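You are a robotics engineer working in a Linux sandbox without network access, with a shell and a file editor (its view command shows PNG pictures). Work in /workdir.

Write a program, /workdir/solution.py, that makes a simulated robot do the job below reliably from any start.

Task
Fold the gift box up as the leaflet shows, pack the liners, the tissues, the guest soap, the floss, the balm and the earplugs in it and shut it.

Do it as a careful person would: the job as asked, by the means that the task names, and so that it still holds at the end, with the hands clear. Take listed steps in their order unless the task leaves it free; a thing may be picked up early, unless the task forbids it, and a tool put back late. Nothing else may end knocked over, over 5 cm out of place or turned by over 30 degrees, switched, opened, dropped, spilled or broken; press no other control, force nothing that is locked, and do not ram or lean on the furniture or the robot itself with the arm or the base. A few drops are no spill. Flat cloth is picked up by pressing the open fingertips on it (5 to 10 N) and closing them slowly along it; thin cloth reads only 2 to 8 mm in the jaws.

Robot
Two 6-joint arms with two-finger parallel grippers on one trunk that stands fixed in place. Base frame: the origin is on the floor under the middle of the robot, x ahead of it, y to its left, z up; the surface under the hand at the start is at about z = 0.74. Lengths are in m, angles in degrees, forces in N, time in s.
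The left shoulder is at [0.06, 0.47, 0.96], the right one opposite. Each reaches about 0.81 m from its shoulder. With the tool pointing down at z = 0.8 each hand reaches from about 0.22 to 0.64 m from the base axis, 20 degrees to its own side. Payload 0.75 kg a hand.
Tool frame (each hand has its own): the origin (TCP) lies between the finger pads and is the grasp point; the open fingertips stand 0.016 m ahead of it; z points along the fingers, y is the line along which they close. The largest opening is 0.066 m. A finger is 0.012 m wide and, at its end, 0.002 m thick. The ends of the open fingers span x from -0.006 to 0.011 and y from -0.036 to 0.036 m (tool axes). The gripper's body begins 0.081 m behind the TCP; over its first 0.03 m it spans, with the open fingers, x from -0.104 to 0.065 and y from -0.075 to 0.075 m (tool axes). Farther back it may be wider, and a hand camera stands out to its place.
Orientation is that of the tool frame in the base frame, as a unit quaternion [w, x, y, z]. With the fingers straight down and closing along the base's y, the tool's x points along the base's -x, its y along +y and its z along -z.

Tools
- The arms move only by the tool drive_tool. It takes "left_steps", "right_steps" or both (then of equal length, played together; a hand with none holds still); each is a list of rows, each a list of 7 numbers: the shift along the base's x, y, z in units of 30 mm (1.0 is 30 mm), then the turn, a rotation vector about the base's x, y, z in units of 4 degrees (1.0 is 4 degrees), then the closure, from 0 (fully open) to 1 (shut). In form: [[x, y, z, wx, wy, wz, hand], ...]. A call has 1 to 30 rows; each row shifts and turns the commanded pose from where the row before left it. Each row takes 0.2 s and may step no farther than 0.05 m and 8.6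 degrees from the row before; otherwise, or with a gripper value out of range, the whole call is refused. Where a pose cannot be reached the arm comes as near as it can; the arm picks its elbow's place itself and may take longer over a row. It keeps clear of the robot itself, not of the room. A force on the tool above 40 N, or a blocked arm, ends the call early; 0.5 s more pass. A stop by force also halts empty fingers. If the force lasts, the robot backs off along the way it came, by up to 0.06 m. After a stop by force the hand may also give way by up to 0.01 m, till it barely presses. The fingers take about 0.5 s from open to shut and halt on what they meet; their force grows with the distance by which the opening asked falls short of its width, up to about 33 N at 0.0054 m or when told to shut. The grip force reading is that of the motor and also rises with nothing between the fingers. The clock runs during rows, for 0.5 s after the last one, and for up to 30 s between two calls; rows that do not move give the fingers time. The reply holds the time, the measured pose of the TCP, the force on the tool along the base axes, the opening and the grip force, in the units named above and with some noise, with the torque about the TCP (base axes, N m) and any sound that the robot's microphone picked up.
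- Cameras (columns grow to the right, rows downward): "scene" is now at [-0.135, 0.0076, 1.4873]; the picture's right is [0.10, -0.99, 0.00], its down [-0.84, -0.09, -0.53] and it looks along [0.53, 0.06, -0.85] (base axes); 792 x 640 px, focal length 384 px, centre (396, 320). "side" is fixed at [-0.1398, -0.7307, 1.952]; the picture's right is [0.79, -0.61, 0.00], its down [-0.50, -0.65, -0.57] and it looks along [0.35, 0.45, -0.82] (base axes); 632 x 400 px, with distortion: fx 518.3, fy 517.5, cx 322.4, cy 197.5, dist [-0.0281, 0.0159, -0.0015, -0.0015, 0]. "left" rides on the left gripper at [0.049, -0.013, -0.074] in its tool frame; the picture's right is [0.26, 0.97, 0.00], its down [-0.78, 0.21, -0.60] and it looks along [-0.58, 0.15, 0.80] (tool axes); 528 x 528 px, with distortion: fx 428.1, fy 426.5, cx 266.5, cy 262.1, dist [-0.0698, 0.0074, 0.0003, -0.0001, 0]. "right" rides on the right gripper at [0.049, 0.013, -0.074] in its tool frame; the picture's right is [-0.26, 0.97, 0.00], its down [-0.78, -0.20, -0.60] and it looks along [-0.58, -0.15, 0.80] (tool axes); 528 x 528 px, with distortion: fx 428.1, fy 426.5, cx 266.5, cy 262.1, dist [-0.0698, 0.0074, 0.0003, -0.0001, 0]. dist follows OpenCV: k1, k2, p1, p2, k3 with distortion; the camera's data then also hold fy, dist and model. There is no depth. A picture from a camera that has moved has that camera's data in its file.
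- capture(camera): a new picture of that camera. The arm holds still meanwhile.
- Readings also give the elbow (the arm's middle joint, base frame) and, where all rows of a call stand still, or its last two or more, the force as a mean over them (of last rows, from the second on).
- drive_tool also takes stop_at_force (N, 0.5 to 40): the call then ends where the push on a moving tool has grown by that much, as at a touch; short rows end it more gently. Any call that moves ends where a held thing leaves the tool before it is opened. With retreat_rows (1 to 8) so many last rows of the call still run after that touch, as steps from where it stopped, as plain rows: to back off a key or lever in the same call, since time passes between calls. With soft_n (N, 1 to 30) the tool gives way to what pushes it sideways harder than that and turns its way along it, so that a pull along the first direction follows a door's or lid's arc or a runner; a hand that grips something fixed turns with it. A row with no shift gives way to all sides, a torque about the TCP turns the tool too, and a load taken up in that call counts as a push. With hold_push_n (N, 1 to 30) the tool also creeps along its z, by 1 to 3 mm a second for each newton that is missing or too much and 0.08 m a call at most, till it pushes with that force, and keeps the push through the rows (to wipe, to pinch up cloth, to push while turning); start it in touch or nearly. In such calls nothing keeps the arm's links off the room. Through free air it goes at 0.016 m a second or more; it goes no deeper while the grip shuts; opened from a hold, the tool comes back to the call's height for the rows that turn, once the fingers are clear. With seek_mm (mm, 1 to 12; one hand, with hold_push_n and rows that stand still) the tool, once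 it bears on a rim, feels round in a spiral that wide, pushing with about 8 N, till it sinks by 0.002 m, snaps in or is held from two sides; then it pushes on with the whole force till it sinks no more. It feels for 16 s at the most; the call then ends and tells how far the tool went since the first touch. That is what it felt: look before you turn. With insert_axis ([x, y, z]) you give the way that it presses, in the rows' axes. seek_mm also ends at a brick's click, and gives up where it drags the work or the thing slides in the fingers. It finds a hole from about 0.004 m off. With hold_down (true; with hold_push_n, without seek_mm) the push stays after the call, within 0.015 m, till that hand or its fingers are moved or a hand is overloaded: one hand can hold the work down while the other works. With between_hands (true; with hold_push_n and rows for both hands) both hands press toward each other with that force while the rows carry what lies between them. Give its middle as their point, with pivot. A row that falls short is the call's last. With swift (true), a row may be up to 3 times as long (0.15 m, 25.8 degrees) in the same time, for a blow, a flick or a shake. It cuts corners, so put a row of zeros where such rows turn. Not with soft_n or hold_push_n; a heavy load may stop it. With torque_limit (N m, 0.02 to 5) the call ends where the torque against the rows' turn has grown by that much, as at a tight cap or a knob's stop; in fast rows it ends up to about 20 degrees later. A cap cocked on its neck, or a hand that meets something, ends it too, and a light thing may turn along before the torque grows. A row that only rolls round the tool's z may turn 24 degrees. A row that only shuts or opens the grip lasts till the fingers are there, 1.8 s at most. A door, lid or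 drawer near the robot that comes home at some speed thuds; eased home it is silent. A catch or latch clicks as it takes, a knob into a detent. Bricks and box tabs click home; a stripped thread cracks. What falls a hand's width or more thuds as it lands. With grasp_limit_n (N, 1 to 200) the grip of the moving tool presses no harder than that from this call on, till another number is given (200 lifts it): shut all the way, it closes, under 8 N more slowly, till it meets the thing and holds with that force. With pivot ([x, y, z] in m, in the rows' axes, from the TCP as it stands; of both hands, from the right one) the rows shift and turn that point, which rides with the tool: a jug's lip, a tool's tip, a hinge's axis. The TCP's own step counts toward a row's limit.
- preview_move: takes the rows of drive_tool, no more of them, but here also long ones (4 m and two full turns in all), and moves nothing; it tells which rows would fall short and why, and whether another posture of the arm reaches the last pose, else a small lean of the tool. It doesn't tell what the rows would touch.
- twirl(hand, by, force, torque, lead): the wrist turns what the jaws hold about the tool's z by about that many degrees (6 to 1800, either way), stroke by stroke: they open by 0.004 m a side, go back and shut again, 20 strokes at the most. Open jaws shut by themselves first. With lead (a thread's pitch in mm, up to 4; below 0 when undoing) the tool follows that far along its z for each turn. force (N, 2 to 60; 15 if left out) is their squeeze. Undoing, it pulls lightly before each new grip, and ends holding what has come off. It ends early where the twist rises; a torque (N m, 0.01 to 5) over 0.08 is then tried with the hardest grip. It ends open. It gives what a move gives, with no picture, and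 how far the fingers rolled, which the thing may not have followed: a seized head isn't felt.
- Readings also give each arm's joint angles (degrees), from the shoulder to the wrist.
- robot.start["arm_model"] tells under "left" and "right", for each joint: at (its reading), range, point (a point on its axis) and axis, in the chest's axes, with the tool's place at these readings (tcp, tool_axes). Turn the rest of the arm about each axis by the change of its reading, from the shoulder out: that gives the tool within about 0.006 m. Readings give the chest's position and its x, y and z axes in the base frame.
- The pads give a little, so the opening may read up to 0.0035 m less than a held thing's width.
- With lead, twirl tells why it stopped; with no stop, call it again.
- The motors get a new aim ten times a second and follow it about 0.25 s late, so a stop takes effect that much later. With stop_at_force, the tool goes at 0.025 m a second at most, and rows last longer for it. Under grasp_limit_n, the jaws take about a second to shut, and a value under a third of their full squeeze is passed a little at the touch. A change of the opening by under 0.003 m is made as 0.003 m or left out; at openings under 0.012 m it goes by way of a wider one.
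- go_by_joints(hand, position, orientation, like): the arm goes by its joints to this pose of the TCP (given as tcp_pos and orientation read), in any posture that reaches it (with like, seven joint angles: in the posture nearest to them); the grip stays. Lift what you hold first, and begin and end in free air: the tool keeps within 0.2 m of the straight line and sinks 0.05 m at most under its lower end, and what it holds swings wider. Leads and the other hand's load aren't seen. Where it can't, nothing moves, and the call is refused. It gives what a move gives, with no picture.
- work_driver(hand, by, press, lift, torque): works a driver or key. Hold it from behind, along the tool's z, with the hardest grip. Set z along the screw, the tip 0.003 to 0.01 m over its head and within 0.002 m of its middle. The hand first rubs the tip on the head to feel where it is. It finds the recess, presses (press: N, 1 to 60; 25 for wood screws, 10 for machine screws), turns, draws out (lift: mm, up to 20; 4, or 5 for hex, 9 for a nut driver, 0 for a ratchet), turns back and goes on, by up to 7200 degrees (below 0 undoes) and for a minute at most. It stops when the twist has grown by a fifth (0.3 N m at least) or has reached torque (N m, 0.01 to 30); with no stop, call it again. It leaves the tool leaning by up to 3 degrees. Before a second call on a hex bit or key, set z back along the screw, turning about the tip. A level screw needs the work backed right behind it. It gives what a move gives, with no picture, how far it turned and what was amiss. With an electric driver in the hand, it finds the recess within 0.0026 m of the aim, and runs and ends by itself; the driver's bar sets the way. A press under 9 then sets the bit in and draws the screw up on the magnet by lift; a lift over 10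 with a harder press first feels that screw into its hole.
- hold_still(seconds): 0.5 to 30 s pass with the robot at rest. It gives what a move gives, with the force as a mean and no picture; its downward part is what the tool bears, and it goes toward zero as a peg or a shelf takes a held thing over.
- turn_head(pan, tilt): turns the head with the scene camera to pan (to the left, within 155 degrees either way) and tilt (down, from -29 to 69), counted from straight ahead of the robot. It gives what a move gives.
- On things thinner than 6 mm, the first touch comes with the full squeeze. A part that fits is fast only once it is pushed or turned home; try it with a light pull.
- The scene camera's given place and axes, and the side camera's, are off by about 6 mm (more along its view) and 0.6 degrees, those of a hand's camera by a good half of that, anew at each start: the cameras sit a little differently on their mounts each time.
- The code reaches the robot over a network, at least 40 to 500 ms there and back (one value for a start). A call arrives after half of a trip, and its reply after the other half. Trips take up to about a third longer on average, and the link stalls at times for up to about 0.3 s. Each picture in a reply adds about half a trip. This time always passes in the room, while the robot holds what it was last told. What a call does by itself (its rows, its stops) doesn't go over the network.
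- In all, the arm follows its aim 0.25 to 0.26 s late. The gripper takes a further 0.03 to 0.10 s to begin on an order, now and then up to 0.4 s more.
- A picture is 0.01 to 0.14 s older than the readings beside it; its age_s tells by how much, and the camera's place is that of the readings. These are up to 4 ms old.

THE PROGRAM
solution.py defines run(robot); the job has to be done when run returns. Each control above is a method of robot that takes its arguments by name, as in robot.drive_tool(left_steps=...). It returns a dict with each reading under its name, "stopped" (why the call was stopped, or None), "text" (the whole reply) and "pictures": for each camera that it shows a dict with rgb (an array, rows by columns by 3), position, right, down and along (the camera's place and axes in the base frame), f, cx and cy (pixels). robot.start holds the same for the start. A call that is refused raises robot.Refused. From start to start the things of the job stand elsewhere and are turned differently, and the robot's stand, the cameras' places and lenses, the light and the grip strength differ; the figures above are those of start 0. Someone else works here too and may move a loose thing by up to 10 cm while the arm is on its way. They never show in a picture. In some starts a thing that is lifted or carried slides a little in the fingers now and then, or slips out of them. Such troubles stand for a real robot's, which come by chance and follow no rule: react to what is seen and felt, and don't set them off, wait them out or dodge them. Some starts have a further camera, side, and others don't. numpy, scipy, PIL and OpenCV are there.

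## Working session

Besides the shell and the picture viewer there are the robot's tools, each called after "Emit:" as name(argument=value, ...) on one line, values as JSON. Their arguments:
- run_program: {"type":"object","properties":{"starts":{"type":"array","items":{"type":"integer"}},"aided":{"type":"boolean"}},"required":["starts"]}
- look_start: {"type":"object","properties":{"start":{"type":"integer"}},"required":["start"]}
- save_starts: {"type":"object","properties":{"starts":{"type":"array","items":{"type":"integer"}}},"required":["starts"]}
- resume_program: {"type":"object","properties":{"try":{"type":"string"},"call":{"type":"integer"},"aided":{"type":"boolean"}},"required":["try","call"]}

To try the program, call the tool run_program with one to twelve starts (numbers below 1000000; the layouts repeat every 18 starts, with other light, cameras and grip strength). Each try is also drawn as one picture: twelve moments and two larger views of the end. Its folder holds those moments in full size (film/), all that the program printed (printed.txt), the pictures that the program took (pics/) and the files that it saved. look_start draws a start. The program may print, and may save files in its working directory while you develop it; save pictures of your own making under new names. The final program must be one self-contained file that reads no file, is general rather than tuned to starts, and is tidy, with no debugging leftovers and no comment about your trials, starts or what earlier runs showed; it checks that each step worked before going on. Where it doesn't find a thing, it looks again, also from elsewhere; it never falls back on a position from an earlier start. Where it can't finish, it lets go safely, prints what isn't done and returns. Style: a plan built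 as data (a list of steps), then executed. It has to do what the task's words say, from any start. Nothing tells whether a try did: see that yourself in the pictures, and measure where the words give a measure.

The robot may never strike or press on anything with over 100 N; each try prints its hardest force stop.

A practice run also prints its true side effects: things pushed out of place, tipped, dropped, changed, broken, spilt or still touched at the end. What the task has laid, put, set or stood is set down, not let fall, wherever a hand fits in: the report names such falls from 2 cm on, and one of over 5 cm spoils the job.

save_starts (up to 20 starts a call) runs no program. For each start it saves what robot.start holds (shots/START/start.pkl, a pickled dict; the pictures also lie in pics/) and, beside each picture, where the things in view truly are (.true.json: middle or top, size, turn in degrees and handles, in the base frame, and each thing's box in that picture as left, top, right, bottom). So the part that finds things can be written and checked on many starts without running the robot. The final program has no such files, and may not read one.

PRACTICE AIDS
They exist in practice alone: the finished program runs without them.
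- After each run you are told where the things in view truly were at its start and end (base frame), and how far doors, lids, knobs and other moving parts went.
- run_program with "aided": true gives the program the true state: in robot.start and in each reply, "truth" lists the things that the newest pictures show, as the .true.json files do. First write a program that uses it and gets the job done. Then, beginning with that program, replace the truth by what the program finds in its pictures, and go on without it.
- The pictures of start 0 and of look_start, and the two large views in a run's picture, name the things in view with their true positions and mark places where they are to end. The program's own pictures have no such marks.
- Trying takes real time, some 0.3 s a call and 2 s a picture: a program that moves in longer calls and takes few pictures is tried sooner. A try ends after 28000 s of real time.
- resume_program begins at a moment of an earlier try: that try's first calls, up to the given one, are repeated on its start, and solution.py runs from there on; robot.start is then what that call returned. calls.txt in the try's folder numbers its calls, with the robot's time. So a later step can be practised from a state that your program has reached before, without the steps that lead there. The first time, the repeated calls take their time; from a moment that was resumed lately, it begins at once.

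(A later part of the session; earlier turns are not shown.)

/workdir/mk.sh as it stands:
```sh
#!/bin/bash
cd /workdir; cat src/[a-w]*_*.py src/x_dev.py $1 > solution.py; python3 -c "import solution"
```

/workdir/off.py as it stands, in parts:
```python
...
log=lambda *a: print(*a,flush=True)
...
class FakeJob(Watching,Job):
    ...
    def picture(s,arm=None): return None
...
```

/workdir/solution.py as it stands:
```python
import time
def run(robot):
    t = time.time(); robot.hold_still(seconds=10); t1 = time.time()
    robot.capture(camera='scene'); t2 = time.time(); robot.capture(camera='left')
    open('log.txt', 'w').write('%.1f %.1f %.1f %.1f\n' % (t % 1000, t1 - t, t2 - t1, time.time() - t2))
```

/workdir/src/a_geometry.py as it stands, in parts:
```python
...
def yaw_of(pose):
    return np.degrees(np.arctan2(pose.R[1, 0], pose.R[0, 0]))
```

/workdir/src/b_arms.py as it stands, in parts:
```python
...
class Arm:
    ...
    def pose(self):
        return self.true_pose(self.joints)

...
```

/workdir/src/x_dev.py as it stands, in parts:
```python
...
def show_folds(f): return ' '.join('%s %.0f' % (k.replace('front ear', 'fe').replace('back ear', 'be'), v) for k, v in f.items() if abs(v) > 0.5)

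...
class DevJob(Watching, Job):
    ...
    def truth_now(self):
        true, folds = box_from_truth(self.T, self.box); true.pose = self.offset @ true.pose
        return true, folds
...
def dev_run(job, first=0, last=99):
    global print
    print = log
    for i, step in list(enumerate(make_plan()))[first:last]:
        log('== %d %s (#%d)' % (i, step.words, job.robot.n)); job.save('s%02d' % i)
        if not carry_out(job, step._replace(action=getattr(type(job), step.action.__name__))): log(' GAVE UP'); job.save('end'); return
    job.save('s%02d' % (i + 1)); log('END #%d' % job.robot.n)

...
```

Emit:
run_program(starts=[5], aided=true)

```text
start 5: the program ran to its end; ended at 11 s after 3 calls; force stops 0; side effects: none; picture: runs/103_start5/film.png
truly, at the start (base frame, m): gift box middle [0.36, -0.082, 0.741], turned -143.0 degrees; liners middle [0.464, 0.232, 0.757], turned 167.0 degrees; gift box inside top [0.361, -0.083, 0.743], turned -143.0 degrees; tissues middle [0.404, 0.325, 0.757], turned 171.0 degrees; guest soap middle [0.48, 0.308, 0.754], turned 163.0 degrees; floss middle [0.311, 0.266, 0.752], turned 72.0 degrees; balm middle [0.387, 0.249, 0.753], turned 87.0 degrees; earplugs middle [0.328, 0.342, 0.756], turned 169.0 degrees; goods tray middle [0.396, 0.287, 0.746], turned 77.0 degrees; gift box front wall middle [0.299, 0.0, 0.741], turned to -0.0 degrees (shut 90.0, open 0.0); gift box wall top middle [0.282, 0.023, 0.741], turned to -0.0 degrees (shut 90.0, open 0.0); gift box inner wall middle [0.266, 0.045, 0.741], turned to -0.0 degrees (shut 90.0, open 0.0); gift box right front ear middle [0.198, -0.075, 0.741], turned to -0.0 degrees (shut 90.0, open 0.0); gift box right side middle [0.259,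 -0.157, 0.741], turned to 0.0 degrees (shut 90.0, open 0.0); gift box left front ear middle [0.4, 0.076, 0.741], turned to -0.0 degrees (shut 90.0, open 0.0); gift box left side middle [0.462, -0.006, 0.741], turned to 0.0 degrees (shut 90.0, open 0.0)
truly, at the end (base frame, m): gift box middle [0.36, -0.082, 0.741], turned -143.0 degrees; liners middle [0.464, 0.232, 0.757], turned 167.0 degrees; gift box inside top [0.361, -0.083, 0.743], turned -143.0 degrees; tissues middle [0.404, 0.325, 0.757], turned 171.0 degrees; guest soap middle [0.48, 0.308, 0.754], turned 163.0 degrees; floss middle [0.311, 0.266, 0.752], turned 72.0 degrees; balm middle [0.387, 0.249, 0.753], turned 87.0 degrees; earplugs middle [0.328, 0.342, 0.756], turned 169.0 degrees; goods tray middle [0.396, 0.287, 0.746], turned 77.0 degrees; gift box front wall middle [0.299, 0.0, 0.741], turned to -0.0 degrees (shut 90.0, open 0.0); gift box wall top middle [0.282, 0.023, 0.741], turned to -0.0 degrees (shut 90.0, open 0.0); gift box inner wall middle [0.266, 0.045, 0.741], turned to -0.0 degrees (shut 90.0, open 0.0); gift box right front ear middle [0.198, -0.075, 0.741], turned to -0.0 degrees (shut 90.0, open 0.0); gift box right side middle [0.259, -0.157, 0.741], turned to 0.0 degrees (shut 90.0, open 0.0); gift box left front ear middle [0.4, 0.076, 0.741], turned to -0.0 degrees (shut 90.0, open 0.0); gift box left side middle [0.462, -0.006, 0.741], turned to 0.0 degrees (shut 90.0, open 0.0)
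truly, parts that move: gift box front wall turns from 90 (shut) to 0 (open) degrees: -0 at the start, -0 to -0 on the way, -0 at the end; gift box wall top turns from 90 (shut) to 0 (open) degrees: -0 at the start, -0 to -0 on the way, -0 at the end; gift box inner wall turns from 90 (shut) to 0 (open) degrees: -0 at the start, -0 to -0 on the way, -0 at the end; gift box right front ear turns from 90 (shut) to 0 (open) degrees: -0 at the start, -0 to -0 on the way, -0 at the end; gift box right side turns from 90 (shut) to 0 (open) degrees: 0 at the start, 0 to 0 on the way, 0 at the end; gift box left front ear turns from 90 (shut) to 0 (open) degrees: -0 at the start, -0 to -0 on the way, -0 at the end; gift box left side turns from 90 (shut) to 0 (open) degrees: 0 at the start, 0 to 0 on the way, 0 at the end
```

```bash
cd /workdir; for d in $(ls -d runs/* | tail -6); do echo $d $(cat $d/log.txt); done
```

```text
runs/102_start0 449.2 10.5 2.2 1.3
runs/102_start1 417.2 10.8 2.1 1.3
runs/102_start2 415.4 11.0 2.6 1.6
runs/102_start3 413.4 10.7 2.1 1.7
runs/102_start4 418.6 10.8 2.0 1.3
runs/103_start5 512.8 11.8 2.1 1.3
```

```bash
cd /workdir; cat > exp.py <<'E'
class Probe(DevJob):
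    def brief(self, tag, only, arm, extra=''):
        self.T = {}; self.picture(); b, f = self.truth_now(); I = lambda v: np.round(v).astype(int)
        log('    ~%s #%d e%s F%s g%.0f' % (tag, self.robot.n, I((arm.pose.p - arm.aim.pose.p) / MM), I(arm.force), arm.gap / MM), I((b.pose.p - self.box.pose.p)[:2] / MM), round(yaw_of(b.pose) - yaw_of(self.box.pose)),
            show_folds({n: v for n, v in f.items() if n in only}), extra)
    def move(self, ways, **o):
        where = self.where()
        if where.endswith('fold_wing/against'):
            for a, b in ((0, 9), (9, 27), (27, 99)):
                DevJob.move(self, {arm: way[a:b] for arm, way in ways.items()}, **o)
                if b < 99: self.brief('sq%d' % b, ('back', 'lid', 'wing+', 'wing-'), self.right)
            return
        DevJob.move(self, ways, **o)
        n = max(map(len, ways.values()))
        if where.endswith('fold_wing') and n > 20: self.brief('roll', ('back', 'lid', 'wing+', 'wing-'), self.right)
        if where.endswith('lock_front') and n > 20 or where.endswith('lock_front/work/against'):
            self.brief('lock', ('front', 'rim', 'inner', 'front ear+', 'front ear-', 'side+', 'side-'), self.left)
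        if where.endswith('squeeze_walls') and 'grasp_limit_n' in o: log('    g%.1f' % (self.left.gap / MM))
        if where.endswith('shut') and self.right in ways: log('    e%.0f' % (np.linalg.norm(self.right.pose.p - self.right.aim.pose.p) / MM))

def run(robot): dev_run(Probe(robot))
E
python3 off.py 17 11 | grep -v squeeze_walls | head; ./mk.sh exp.py
```

```text
######## layout 17
== 11 press the inner wall down till its tabs click ok 325 rows 0.6s
== 12 bend the back wall up ok 268 rows 0.5s
== 13 fold the far wing in ok 239 rows 0.6s
== 14 fold the near wing in ok 191 rows 0.5s
== 15 fold the flap in ok 149 rows 0.5s
== 16 pack the liners ok 221 rows 0.6s
== 17 pack the tissues ok 87 rows 0.4s
== 18 pack the guest soap ok 77 rows 0.4s
== 19 pack the floss ok 65 rows 0.5s
```

Emit:
run_program(starts=[45,41,26,35], aided=true)

```text
start 45: the program ran to its end; ended at 473 s after 171 calls; force stops 0; side effects: none; picture: runs/104_start45/film.png
truly, at the start (base frame, m): gift box middle [0.34, -0.287, 0.741], turned -166.0 degrees; liners middle [0.429, 0.174, 0.757], turned -105.0 degrees; gift box inside top [0.34, -0.289, 0.743], turned -166.0 degrees; tissues middle [0.333, 0.118, 0.757], turned -101.0 degrees; guest soap middle [0.353, 0.194, 0.754], turned -109.0 degrees; floss middle [0.389, 0.023, 0.752], turned 160.0 degrees; balm middle [0.409, 0.098, 0.753], turned 175.0 degrees; earplugs middle [0.313, 0.043, 0.756], turned -103.0 degrees; goods tray middle [0.371, 0.108, 0.746], turned 165.0 degrees; gift box inner wall middle [0.301, -0.134, 0.741], turned to -0.0 degrees (shut 90.0, open 0.0); gift box wall top middle [0.308, -0.161, 0.741], turned to -0.0 degrees (shut 90.0, open 0.0); gift box front wall middle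 [0.315, -0.188, 0.741], turned to -0.0 degrees (shut 90.0, open 0.0); gift box left front ear middle [0.437, -0.157, 0.741], turned to -0.0 degrees (shut 90.0, open 0.0); gift box left side middle [0.463, -0.256, 0.741], turned to 0.0 degrees (shut 90.0, open 0.0); gift box leaflet middle [0.639, -0.009, 0.873], turned -82.0 degrees; gift box right side middle [0.217, -0.318, 0.741], turned to 0.0 degrees (shut 90.0, open 0.0)
truly, at the end (base frame, m): gift box middle [0.373, -0.215, 0.742], turned -179.0 degrees; liners middle [0.427, 0.179, 0.757], turned -105.0 degrees; gift box inside top [0.373, -0.217, 0.743], turned -179.0 degrees; tissues middle [0.332, 0.122, 0.757], turned -101.0 degrees; guest soap middle [0.352, 0.198, 0.754], turned -109.0 degrees; floss middle [0.388, 0.027, 0.752], turned 160.0 degrees; balm middle [0.407, 0.103, 0.753], turned 175.0 degrees; earplugs middle [0.312, 0.047, 0.756], turned -103.0 degrees; gift box left back ear middle [0.45, -0.286, 0.769], turned to 89.9 degrees (shut 90.0, open 0.0); gift box right back ear middle [0.297, -0.29, 0.771], turned to 90.2 degrees (shut 90.0, open 0.0); gift box left side middle [0.477, -0.213, 0.767], turned to 84.6 degrees (shut 90.0, open 0.0); gift box back wall middle [0.375, -0.317, 0.741], turned to -0.0 degrees (shut 90.0, open 0.0); gift box right side middle [0.267, -0.217, 0.766], turned to 80.8 degrees (shut 90.0, open 0.0); gift box left front ear middle [0.446, -0.14, 0.769], turned to 89.6 degrees (shut 90.0, open 0.0); gift box right front ear middle [0.295, -0.143, 0.771], turned to 89.4 degrees (shut 90.0, open 0.0); gift box front wall middle [0.371, -0.113, 0.742], turned to -0.0 degrees (shut 90.0, open 0.0)
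truly, parts that move: gift box inner wall turns from 90 (shut) to 0 (open) degrees: -0 at the start, -0 to 0.3 on the way, 0.1 at the end; gift box wall top turns from 90 (shut) to 0 (open) degrees: -0 at the start, -0.3 to 0.5 on the way, -0 at the end; gift box front wall turns from 90 (shut) to 0 (open) degrees: -0 at the start, -0.1 to 1.1 on the way, -0 at the end; gift box left front ear turns from 90 (shut) to 0 (open) degrees: -0 at the start, -63.4 to 106 on the way, 89.6 at the end; gift box left side turns from 90 (shut) to 0 (open) degrees: 0 at the start, 0 to 158.2 on the way, 84.6 at the end; gift box right side turns from 90 (shut) to 0 (open) degrees: 0 at the start, -0.1 to 149 on the way, 80.8 at the end; gift box back wall turns from 90 (shut) to 0 (open) degrees: -0 at the start, -0.6 to 9.3 on the way, -0 at the end; gift box lid turns from 90 (shut) to 0 (open) degrees: 0 at the start, 0 to 0.9 on the way, -0 at the end

start 41: the program ran to its end; ended at 498 s after 172 calls; force stops 0; side effects: none; picture: runs/104_start41/film.png
truly, at the start (base frame, m): gift box middle [0.36, -0.082, 0.741], turned -143.0 degrees; liners middle [0.464, 0.232, 0.757], turned 167.0 degrees; gift box inside top [0.361, -0.083, 0.743], turned -143.0 degrees; tissues middle [0.404, 0.325, 0.757], turned 171.0 degrees; guest soap middle [0.48, 0.308, 0.754], turned 163.0 degrees; floss middle [0.311, 0.266, 0.752], turned 72.0 degrees; balm middle [0.387, 0.249, 0.753], turned 87.0 degrees; earplugs middle [0.328, 0.342, 0.756], turned 169.0 degrees; gift box front wall middle [0.299, 0.0, 0.741], turned to -0.0 degrees (shut 90.0, open 0.0); gift box wall top middle [0.282, 0.023, 0.741], turned to -0.0 degrees (shut 90.0, open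 0.0); gift box inner wall middle [0.266, 0.045, 0.741], turned to -0.0 degrees (shut 90.0, open 0.0); gift box left side middle [0.462, -0.006, 0.741], turned to 0.0 degrees (shut 90.0, open 0.0); gift box left front ear middle [0.4, 0.076, 0.741], turned to -0.0 degrees (shut 90.0, open 0.0); gift box back wall middle [0.421, -0.163, 0.741], turned to -0.0 degrees (shut 90.0, open 0.0); gift box right side middle [0.259, -0.157, 0.741], turned to 0.0 degrees (shut 90.0, open 0.0); gift box right front ear middle [0.198, -0.075, 0.741], turned to -0.0 degrees (shut 90.0, open 0.0)
truly, at the end (base frame, m): gift box middle [0.366, -0.225, 0.742], turned 179.0 degrees; liners middle [0.464, 0.232, 0.757], turned 167.0 degrees; gift box inside top [0.366, -0.227, 0.743], turned 179.0 degrees; tissues middle [0.404, 0.325, 0.757], turned 171.0 degrees; guest soap middle [0.48, 0.308, 0.754], turned 163.0 degrees; floss middle [0.311, 0.266, 0.752], turned 72.0 degrees; balm middle [0.387, 0.249, 0.753], turned 87.0 degrees; earplugs middle [0.328, 0.342, 0.756], turned 169.0 degrees; gift box right back ear middle [0.288, -0.297, 0.77], turned to 90.9 degrees (shut 90.0, open 0.0); gift box left back ear middle [0.439, -0.299, 0.768], turned to 90.7 degrees (shut 90.0, open 0.0); gift box back wall middle [0.364, -0.327, 0.742], turned to 0.0 degrees (shut 90.0, open 0.0); gift box right side middle [0.261, -0.224, 0.767], turned to 82.9 degrees (shut 90.0, open 0.0); gift box left side middle [0.468, -0.227, 0.767], turned to 87.2 degrees (shut 90.0, open 0.0); gift box right front ear middle [0.291, -0.152, 0.77], turned to 90.7 degrees (shut 90.0, open 0.0); gift box left front ear middle [0.44, -0.154, 0.768], turned to 90.7 degrees (shut 90.0, open 0.0); gift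 box lid middle [0.363, -0.424, 0.741], turned to 0.0 degrees (shut 90.0, open 0.0)
truly, parts that move: gift box front wall turns from 90 (shut) to 0 (open) degrees: -0 at the start, -1.1 to 1.3 on the way, -0.1 at the end; gift box wall top turns from 90 (shut) to 0 (open) degrees: -0 at the start, -0.4 to 0.6 on the way, 0 at the end; gift box inner wall turns from 90 (shut) to 0 (open) degrees: -0 at the start, -0 to 0.5 on the way, 0.1 at the end; gift box left side turns from 90 (shut) to 0 (open) degrees: 0 at the start, 0 to 159.5 on the way, 87.2 at the end; gift box left front ear turns from 90 (shut) to 0 (open) degrees: -0 at the start, -68.2 to 96.8 on the way, 90.7 at the end; gift box back wall turns from 90 (shut) to 0 (open) degrees: -0 at the start, -0.3 to 9.7 on the way, 0 at the end; gift box right side turns from 90 (shut) to 0 (open) degrees: 0 at the start, -0.1 to 147.8 on the way, 82.9 at the end; gift box right front ear turns from 90 (shut) to 0 (open) degrees: -0 at the start, -27.8 to 135.5 on the way, 90.7 at the end

start 26: the program ran to its end; ended at 843 s after 324 calls; force stops 0; side effects: none; picture: runs/104_start26/film.png
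truly, at the start (base frame, m): gift box middle [0.451, -0.179, 0.741], turned 150.0 degrees; liners middle [0.371, 0.245, 0.757], turned 3.0 degrees; gift box inside top [0.45, -0.18, 0.743], turned 150.0 degrees; tissues middle [0.453, 0.171, 0.757], turned 7.0 degrees; guest soap middle [0.374, 0.167, 0.754], turned -1.0 degrees; floss middle [0.526, 0.252, 0.752], turned -92.0 degrees; balm middle [0.449, 0.249, 0.753], turned -77.0 degrees; earplugs middle [0.53, 0.174, 0.756], turned 5.0 degrees; goods tray middle [0.45, 0.21, 0.746], turned -87.0 degrees; gift box right side middle [0.341, -0.115, 0.741], turned to 0.0 degrees (shut 90.0, open 0.0); gift box right front ear middle [0.393, -0.026, 0.741], turned to -0.0 degrees (shut 90.0, open 0.0); gift box right back ear middle [0.29, -0.202, 0.741], turned to 0.0 degrees (shut 90.0, open 0.0); gift box front wall middle [0.502, -0.091, 0.741], turned to -0.0 degrees (shut 90.0, open 0.0); gift box wall top middle [0.516, -0.066, 0.741], turned to -0.0 degrees (shut 90.0, open 0.0); gift box inner wall middle [0.531, -0.042, 0.741], turned to -0.0 degrees (shut 90.0, open 0.0); gift box back wall middle [0.399, -0.266, 0.741], turned to -0.0 degrees (shut 90.0, open 0.0)
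truly, at the end (base frame, m): gift box middle [0.325, -0.169, 0.741], turned 169.0 degrees; liners middle [0.371, 0.245, 0.757], turned 3.0 degrees; gift box inside top [0.325, -0.171, 0.743], turned 169.0 degrees; tissues middle [0.453, 0.171, 0.757], turned 7.0 degrees; guest soap middle [0.374, 0.167, 0.754], turned -1.0 degrees; floss middle [0.526, 0.252, 0.752], turned -92.0 degrees; balm middle [0.449, 0.249, 0.753], turned -77.0 degrees; earplugs middle [0.53, 0.174, 0.756], turned 5.0 degrees; gift box inner wall middle [0.345, -0.068, 0.807], turned to 31.0 degrees (shut 90.0, open 0.0); gift box left back ear middle [0.382, -0.259, 0.767], turned to 81.8 degrees (shut 90.0, open 0.0); gift box wall top middle [0.347, -0.06, 0.781], turned to 34.7 degrees (shut 90.0, open 0.0); gift box right front ear middle [0.268, -0.082, 0.767], turned to 89.1 degrees (shut 90.0, open 0.0); gift box left side middle [0.425, -0.189, 0.767], turned to 89.9 degrees (shut 90.0, open 0.0); gift box front wall middle [0.344, -0.077, 0.76], turned to 46.4 degrees (shut 90.0, open 0.0); gift box left lid wing middle [0.399, -0.389, 0.742], turned to 0.2 degrees (shut 90.0, open 0.0); gift box back wall middle [0.305, -0.269, 0.742], turned to 0.1 degrees (shut 90.0, open 0.0)
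truly, parts that move: gift box right side turns from 90 (shut) to 0 (open) degrees: 0 at the start, -0.1 to 147.8 on the way, 88.2 at the end; gift box right front ear turns from 90 (shut) to 0 (open) degrees: -0 at the start, -27.8 to 134.9 on the way, 89.1 at the end; gift box right back ear turns from 90 (shut) to 0 (open) degrees: 0 at the start, -27.8 to 115.6 on the way, 88.8 at the end; gift box front wall turns from 90 (shut) to 0 (open) degrees: -0 at the start, -0.2 to 84.5 on the way, 46.4 at the end; gift box wall top turns from 90 (shut) to 0 (open) degrees: -0 at the start, -0.4 to 113.9 on the way, 34.7 at the end; gift box inner wall turns from 90 (shut) to 0 (open) degrees: -0 at the start, -0 to 79.9 on the way, 31 at the end; gift box back wall turns from 90 (shut) to 0 (open) degrees: -0 at the start, -1.6 to 11 on the way, 0.1 at the end; gift box lid flap turns from 90 (shut) to 0 (open) degrees: 0 at the start, 0 to 0.3 on the way, 0.2 at the end

start 35: the program ran to its end; ended at 1269 s after 460 calls; force stops 1, the hardest at 58 N; side effects: none; picture: runs/104_start35/film.png
truly, at the start (base frame, m): gift box middle [0.446, -0.279, 0.741], turned 175.0 degrees; liners middle [0.338, 0.1, 0.757], turned 21.0 degrees; gift box inside top [0.446, -0.281, 0.743], turned 175.0 degrees; tissues middle [0.439, 0.056, 0.757], turned 25.0 degrees; guest soap middle [0.366, 0.028, 0.754], turned 17.0 degrees; floss middle [0.484, 0.157, 0.752], turned -74.0 degrees; balm middle [0.411, 0.129, 0.753], turned -59.0 degrees; earplugs middle [0.512, 0.084, 0.756], turned 23.0 degrees; gift box right front ear middle [0.328, -0.167, 0.741], turned to -0.0 degrees (shut 90.0, open 0.0); gift box front wall middle [0.454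, -0.178, 0.741], turned to -0.0 degrees (shut 90.0, open 0.0); gift box wall top middle [0.457, -0.15, 0.741], turned to -0.0 degrees (shut 90.0, open 0.0); gift box right side middle [0.32, -0.269, 0.741], turned to 0.0 degrees (shut 90.0, open 0.0); gift box inner wall middle [0.459, -0.122, 0.741], turned to -0.0 degrees (shut 90.0, open 0.0); goods tray middle [0.425, 0.092, 0.746], turned -69.0 degrees; gift box right back ear middle [0.312, -0.37, 0.741], turned to 0.0 degrees (shut 90.0, open 0.0); gift box left front ear middle [0.58, -0.188, 0.741], turned to -0.0 degrees (shut 90.0, open 0.0)
truly, at the end (base frame, m): gift box middle [0.323, -0.115, 0.741], turned 178.0 degrees; liners middle [0.375, -0.134, 0.756], turned 87.0 degrees; gift box inside top [0.323, -0.116, 0.743], turned 178.0 degrees; tissues middle [0.324, -0.137, 0.756], turned -95.0 degrees; guest soap middle [0.269, -0.132, 0.753], turned -92.0 degrees; floss middle [0.326, -0.08, 0.751], turned -93.0 degrees; balm middle [0.27, -0.072, 0.752], turned -101.0 degrees; earplugs middle [0.383, -0.077, 0.755], turned -92.0 degrees; gift box wall top middle [0.325, -0.041, 0.791], turned to 93.4 degrees (shut 90.0, open 0.0); gift box right front ear middle [0.253, -0.039, 0.767], turned to 89.6 degrees (shut 90.0, open 0.0); gift box lid flap middle [0.325, -0.05, 0.777], turned to 88.9 degrees (shut 90.0, open 0.0); gift box front wall middle [0.325, -0.038, 0.767], turned to 89.4 degrees (shut 90.0, open 0.0); gift box inner wall middle [0.325, -0.045, 0.767], turned to 85.7 degrees (shut 90.0, open 0.0); gift box lid middle [0.323, -0.122, 0.794], turned to 90.3 degrees (shut 90.0, open 0.0); gift box right lid wing middle [0.225, -0.115, 0.775], turned to 87.9 degrees (shut 90.0,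 open 0.0); gift box right side middle [0.221, -0.111, 0.767], turned to 89.8 degrees (shut 90.0, open 0.0)
truly, parts that move: gift box right front ear turns from 90 (shut) to 0 (open) degrees: -0 at the start, -23 to 124.1 on the way, 89.6 at the end; gift box front wall turns from 90 (shut) to 0 (open) degrees: -0 at the start, -0.1 to 90.5 on the way, 89.4 at the end; gift box wall top turns from 90 (shut) to 0 (open) degrees: -0 at the start, -0.3 to 113.5 on the way, 93.4 at the end; gift box right side turns from 90 (shut) to 0 (open) degrees: 0 at the start, -0.1 to 146.1 on the way, 89.8 at the end; gift box inner wall turns from 90 (shut) to 0 (open) degrees: -0 at the start, -0 to 110 on the way, 85.7 at the end; gift box right back ear turns from 90 (shut) to 0 (open) degrees: 0 at the start, -23.4 to 110.2 on the way, 89.8 at the end; gift box left front ear turns from 90 (shut) to 0 (open) degrees: -0 at the start, -69.7 to 100.2 on the way, 89.6 at the end; gift box right lid wing turns from 90 (shut) to 0 (open) degrees: 0 at the start, 0 to 149.4 on the way, 87.9 at the end
```

```bash
cd /workdir; W=800 ./lg 4
```

```text
#### 104_start26

== 0 (#0):surveyed [ 451.4 -180.4] -30.3 off [ 0.6 -1.9] -0.0 tray [454. 210.] -87 
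== 1 (#38): | #46 t86 q0.83 351,-224,-8 | #54 t105 q0.82 343,-230,-4 | #65 t137 q0.86 340,-227,-5 side+ 18
== 2 (#65): | #73 t155 q0.84 335,-230,-1 | #85 t202 q0.90 329,-229,-3 side+ 92 fe+ -27 be+ -26
== 3 (#85): | #96 t231 q0.93 416,-231,-0 | #108 t269 q0.89 416,-233,-0 side+ 88 side- 19
== 4 (#108): | #120 t316 q0.96 419,-232,1 side- 88 fe- -12 be- -12
== 5 (#120): | #131 t343 q0.98 372,-225,-0 | #143 t376 q0.98 371,-222,0 side+ 83 be+ 91
== 6 (#143): | #155 t409 q0.98 369,-218,0 side- 84 be- 92
== 7 (#155): | #168 t453 q0.96 367,-218,-0 side+ 87 fe+ 89
== 8 (#168): | #182 t500 q0.95 366,-216,0 side- 83 fe- 90
== 9 (#182): | #195 t544 q0.96 366,-218,1 front 30 side+ 91
== 10 (#195): | #203 t570 q0.97 367,-229,1 front 12 rim 62
== 11 (#203): | #214 t598 q0.93 328,-136,-10 side- 89 ~lock #219 e[11 9 -1] F[-8 29 14] g58 [ 4 -2] -1 inner 1 rim 66 front 25 fe+ 88 fe- 88 ~lock #221 e[-4 -2 0] F[-8 19 12] g40 [6 1] -2 inner 67 front 84 rim 67 fe- 89 fe+ 89 g39.8 g41.3 g40.6 g40.3 g40.6 g40.3 g41.3 g40.8 #237 drive_tool: stopped in row 8 (left hand): the arm was blocked | #247 t670 q0.89 5s 323,-141,-11 front 46 rim 83(48!) inner 1(40!) be+ 83 ~lock #252 e[-1 0 0] F[-5 8 6] g56 [2 1] 0 rim 61 inner 40 front 50 fe- 89 fe+ 89 ~lock #254 e[4 4 1] F[-6 22 11] g45 [2 1] 1 front 72 inner 52 rim 62 fe- 90 fe+ 89 g42.7 g40.6 g40.3 g40.3 g40.1 g39.8 g39.8 g39.6 F#270 l[ 14 -26 -23] #271 drive_tool: stopped in row 4 (left hand): the arm was blocked | #281 t745 q0.88 3s 318,-148,-12 rim 83(43!) inner -1(41!) | #292 t775 q0.88 329,
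#### 104_start35

== 0 (#0):surveyed [ 450.5 -280.2] -4.9 off [ 4.5 -1. ] -0.2 tray [434. 90.] -69 
== 1 (#38): | #46 t92 q0.88 332,-231,0 | #57 t124 q0.88 330,-229,-0 side+ 20
== 2 (#57): | #69 t172 q0.96 327,-227,-1 side+ 95 fe+ -32 be+ -38
== 3 (#69): | #80 t200 q0.94 415,-230,-0 side+ 91 | #92 t239 q0.91 413,-232,-0 side+ 88 side- 18
== 4 (#92): | #104 t286 q0.97 413,-230,1 side- 87 fe- -9 be- -10
== 5 (#104): | #115 t314 q0.96 369,-226,0 | #127 t347 q0.97 369,-224,1 side+ 83 be+ 89
== 6 (#127): | #139 t381 q0.97 368,-220,1 side- 80 be- 89
== 7 (#139): | #152 t426 q0.96 366,-220,1 side+ 89 fe+ 87
== 8 (#152): #155 drive_tool: stopped in row 6 (right hand): FORCE at 58 N | #164 t448 q0.95 3s 372,-223,0 side- 88 | #179 t501 q0.96 370,-221,0 side- 82 fe- 88
== 9 (#179): | #192 t546 q0.95 371,-223,1 front 31 side+ 91
== 10 (#192): | #200 t572 q0.97 371,-236,1 front 13 rim 62
== 11 (#200): | #211 t601 q0.99 329,-153,-10 side- 88 ~lock #216 e[-2 1 -1] F[-6 11 5] g56 [2 1] 0 rim 96 inner 5 front 47 fe- 86 fe+ 87 ~lock #218 e[-5 2 1] F[-9 25 12] g36 [5 3] 0 inner 49 front 88 rim 97 fe- 90 fe+ 90 g15.0 g8.4 #222 drive_tool: heard: click, click g8.4 | #230 t650 q0.92 335,-152,-11 front 90 rim 85(82!) inner 96 side+ 91 fe+ 96 side- 89 fe- 97(90!)
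== 12 (#230): | #241 t678 q0.97 400,-149,-0 | #254 t721 q0.96 399,-148,-0 back 32 lid 4(0!)
== 13 (#254): ~roll #263 e[-1 2 1] F[ 0 0 -6] g30 [0 1] 0 wing+ 71 ~sq9 #266 e[-2 2 1] F[12 -2 -6] g30 [-3 9] -2 wing+ 100 back 34 ~sq27 #268 e[ 3 -1 2] F[-1 0 4] g15 [-9 10] -5 wing+ 118 back 35 | #275 t787 q0.93 389,-130,-3 rim 81(95!) inner 98(84!) back 34 lid -0 wing+ 73 | #286 t816 q0.97 398,-147,-0 rim 81(95!) inner 98(84!) ~sq9 #291 e[-1 2 1] F[12 -2 -6] g30 [0 4] 0 wing+ 118 ~sq27 #293 e[1 2 0] F[1 1 4] g13 [0 4] 0 wing+ 161 lid -2 | #300 t854 q0.97 396,-139,-1 rim 81(95!) inner 98(84!) back 29 lid -0 wing+ 92
== 14 (#300): ~roll #307 e[-2 3 -2] F[-1 1 -8] g30 [-1 0] -1 wing- 71 ~sq9 #310 e[0 0 0] F[-5 -1 -7] g30 [ 0 -2] 0 wing- 119 #311 drive_tool: stopped in row 9 (right hand): the held thing left the tool ~sq27 #313 e[ 1 -2 0] F[-7 -1 1] g13 [ 5 -3] 4 wing- 149 lid -6 | #321 t907 q0.96 402,-136,4 rim 81(95!) inner 98(84!) back 28 lid 1 wing- 86 | #332 t936 q0.96 398,-148,-0 rim 81(95!) inner 98(84!) ~sq9 #337 e[ 2 -1 2] F[-4 -1 -7] g30 [ 0 -1] 1 wing- 116 lid -1 #338 drive_tool: stopped in row 10 (right hand): the held thing left the tool ~sq27 #340 e[ 3 -3 2] F[-3 0 0] g14 [4 1] 4 wing- 148 lid -3 | #349 t976 q0.96 403,-138,8 rim 81(95!) inner 98(84!) back 26 lid 3(-2!) wing- 88
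== 15 (#349): | #360 t1004 q0.97 399,-150,-0 rim 81(95!) inner 98(84!) | #371 t1042 q0.95 396,-140,-1 rim 81(95!) inner 98(84!) back 23 lid 3(-2!) flap 72
== 16 (#371): | #382 t1072 q0.94 324,-132,-0 rim 81(95!) inner 98(84!) goods #386 t1080 in 0 goods #395 t1104 in 1 [ 53. -20.]
== 17 (#395): goods #405 t1134 in 2 [ 0. -21.]
== 18 (#405): goods #414 t1157 in 3 [-54. -19.]
== 19 (#414): goods #423 t1177 in 4 [ 0. 33.]
== 20 (#423): goods #432 t1197 in 5 [-53. 38.]
== 21 (#432): goods #441 t1219 in 6 [57. 38.]
== 22 (#441): | #445 t1226 q0.94 328,-130,-1 rim 81(95!) inner 98(84!) e3 e3 e3 e4 e5 e4 e2 | #460 t1268 q0.92 328,-116,-2 rim 81(93!) inner 98(86!) back 89 lid 88 flap 73(89!) wing+ 84 be- 79 wing- 80(88!)END #460
#### 104_start41

== 0 (#0):surveyed [358.4 -78.1] 37.5 off [-1.6 3.3] 0.7 tray [390. 294.] 78 
== 1 (#38): | #46 t100 q0.86 328,-230,3 | #58 t136 q0.85 327,-226,3 side+ 20
== 2 (#58): | #70 t183 q0.95 326,-228,1 side+ 94 fe+ -32 be+ -35
== 3 (#70): | #81 t213 q0.93 416,-234,0 side+ 90 | #93 t252 q0.90 415,-237,0 side+ 87 side- 19
== 4 (#93): | #105 t300 q0.96 416,-232,2 side- 88 fe- -13 be- -12
== 5 (#105): | #116 t329 q0.97 372,-228,0 | #128 t362 q0.97 370,-224,0 side+ 86 be+ 93
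== 6 (#128): | #140 t396 q0.97 370,-221,1 side- 82 be- 93
== 7 (#140): | #153 t442 q0.97 362,-223,-2 side+ 87 fe+ 91
== 8 (#153): GAVE UP
#### 104_start45

== 0 (#0):surveyed [ 336.6 -289.1] 13.9 off [-3.4 -2.3] -0.3 tray [374. 106.] -15 
== 1 (#38): | #46 t88 q0.91 330,-230,-0 | #57 t120 q0.89 328,-227,-1 side+ 19
== 2 (#57): | #69 t167 q0.95 324,-225,-2 side+ 94 fe+ -31 be+ -33
== 3 (#69): | #80 t195 q0.93 418,-233,-0 | #92 t234 q0.89 420,-233,-0 side+ 89 side- 18
== 4 (#92): | #104 t281 q0.95 423,-232,1 side- 89 fe- -15 be- -15
== 5 (#104): | #115 t308 q0.95 375,-225,-0 | #127 t341 q0.95 373,-221,-0 side+ 83 be+ 92
== 6 (#127): | #139 t375 q0.95 371,-219,-0 side- 85 be- 92
== 7 (#139): | #152 t419 q0.94 368,-218,-1 side+ 85 fe+ 90
== 8 (#152): GAVE UP
```

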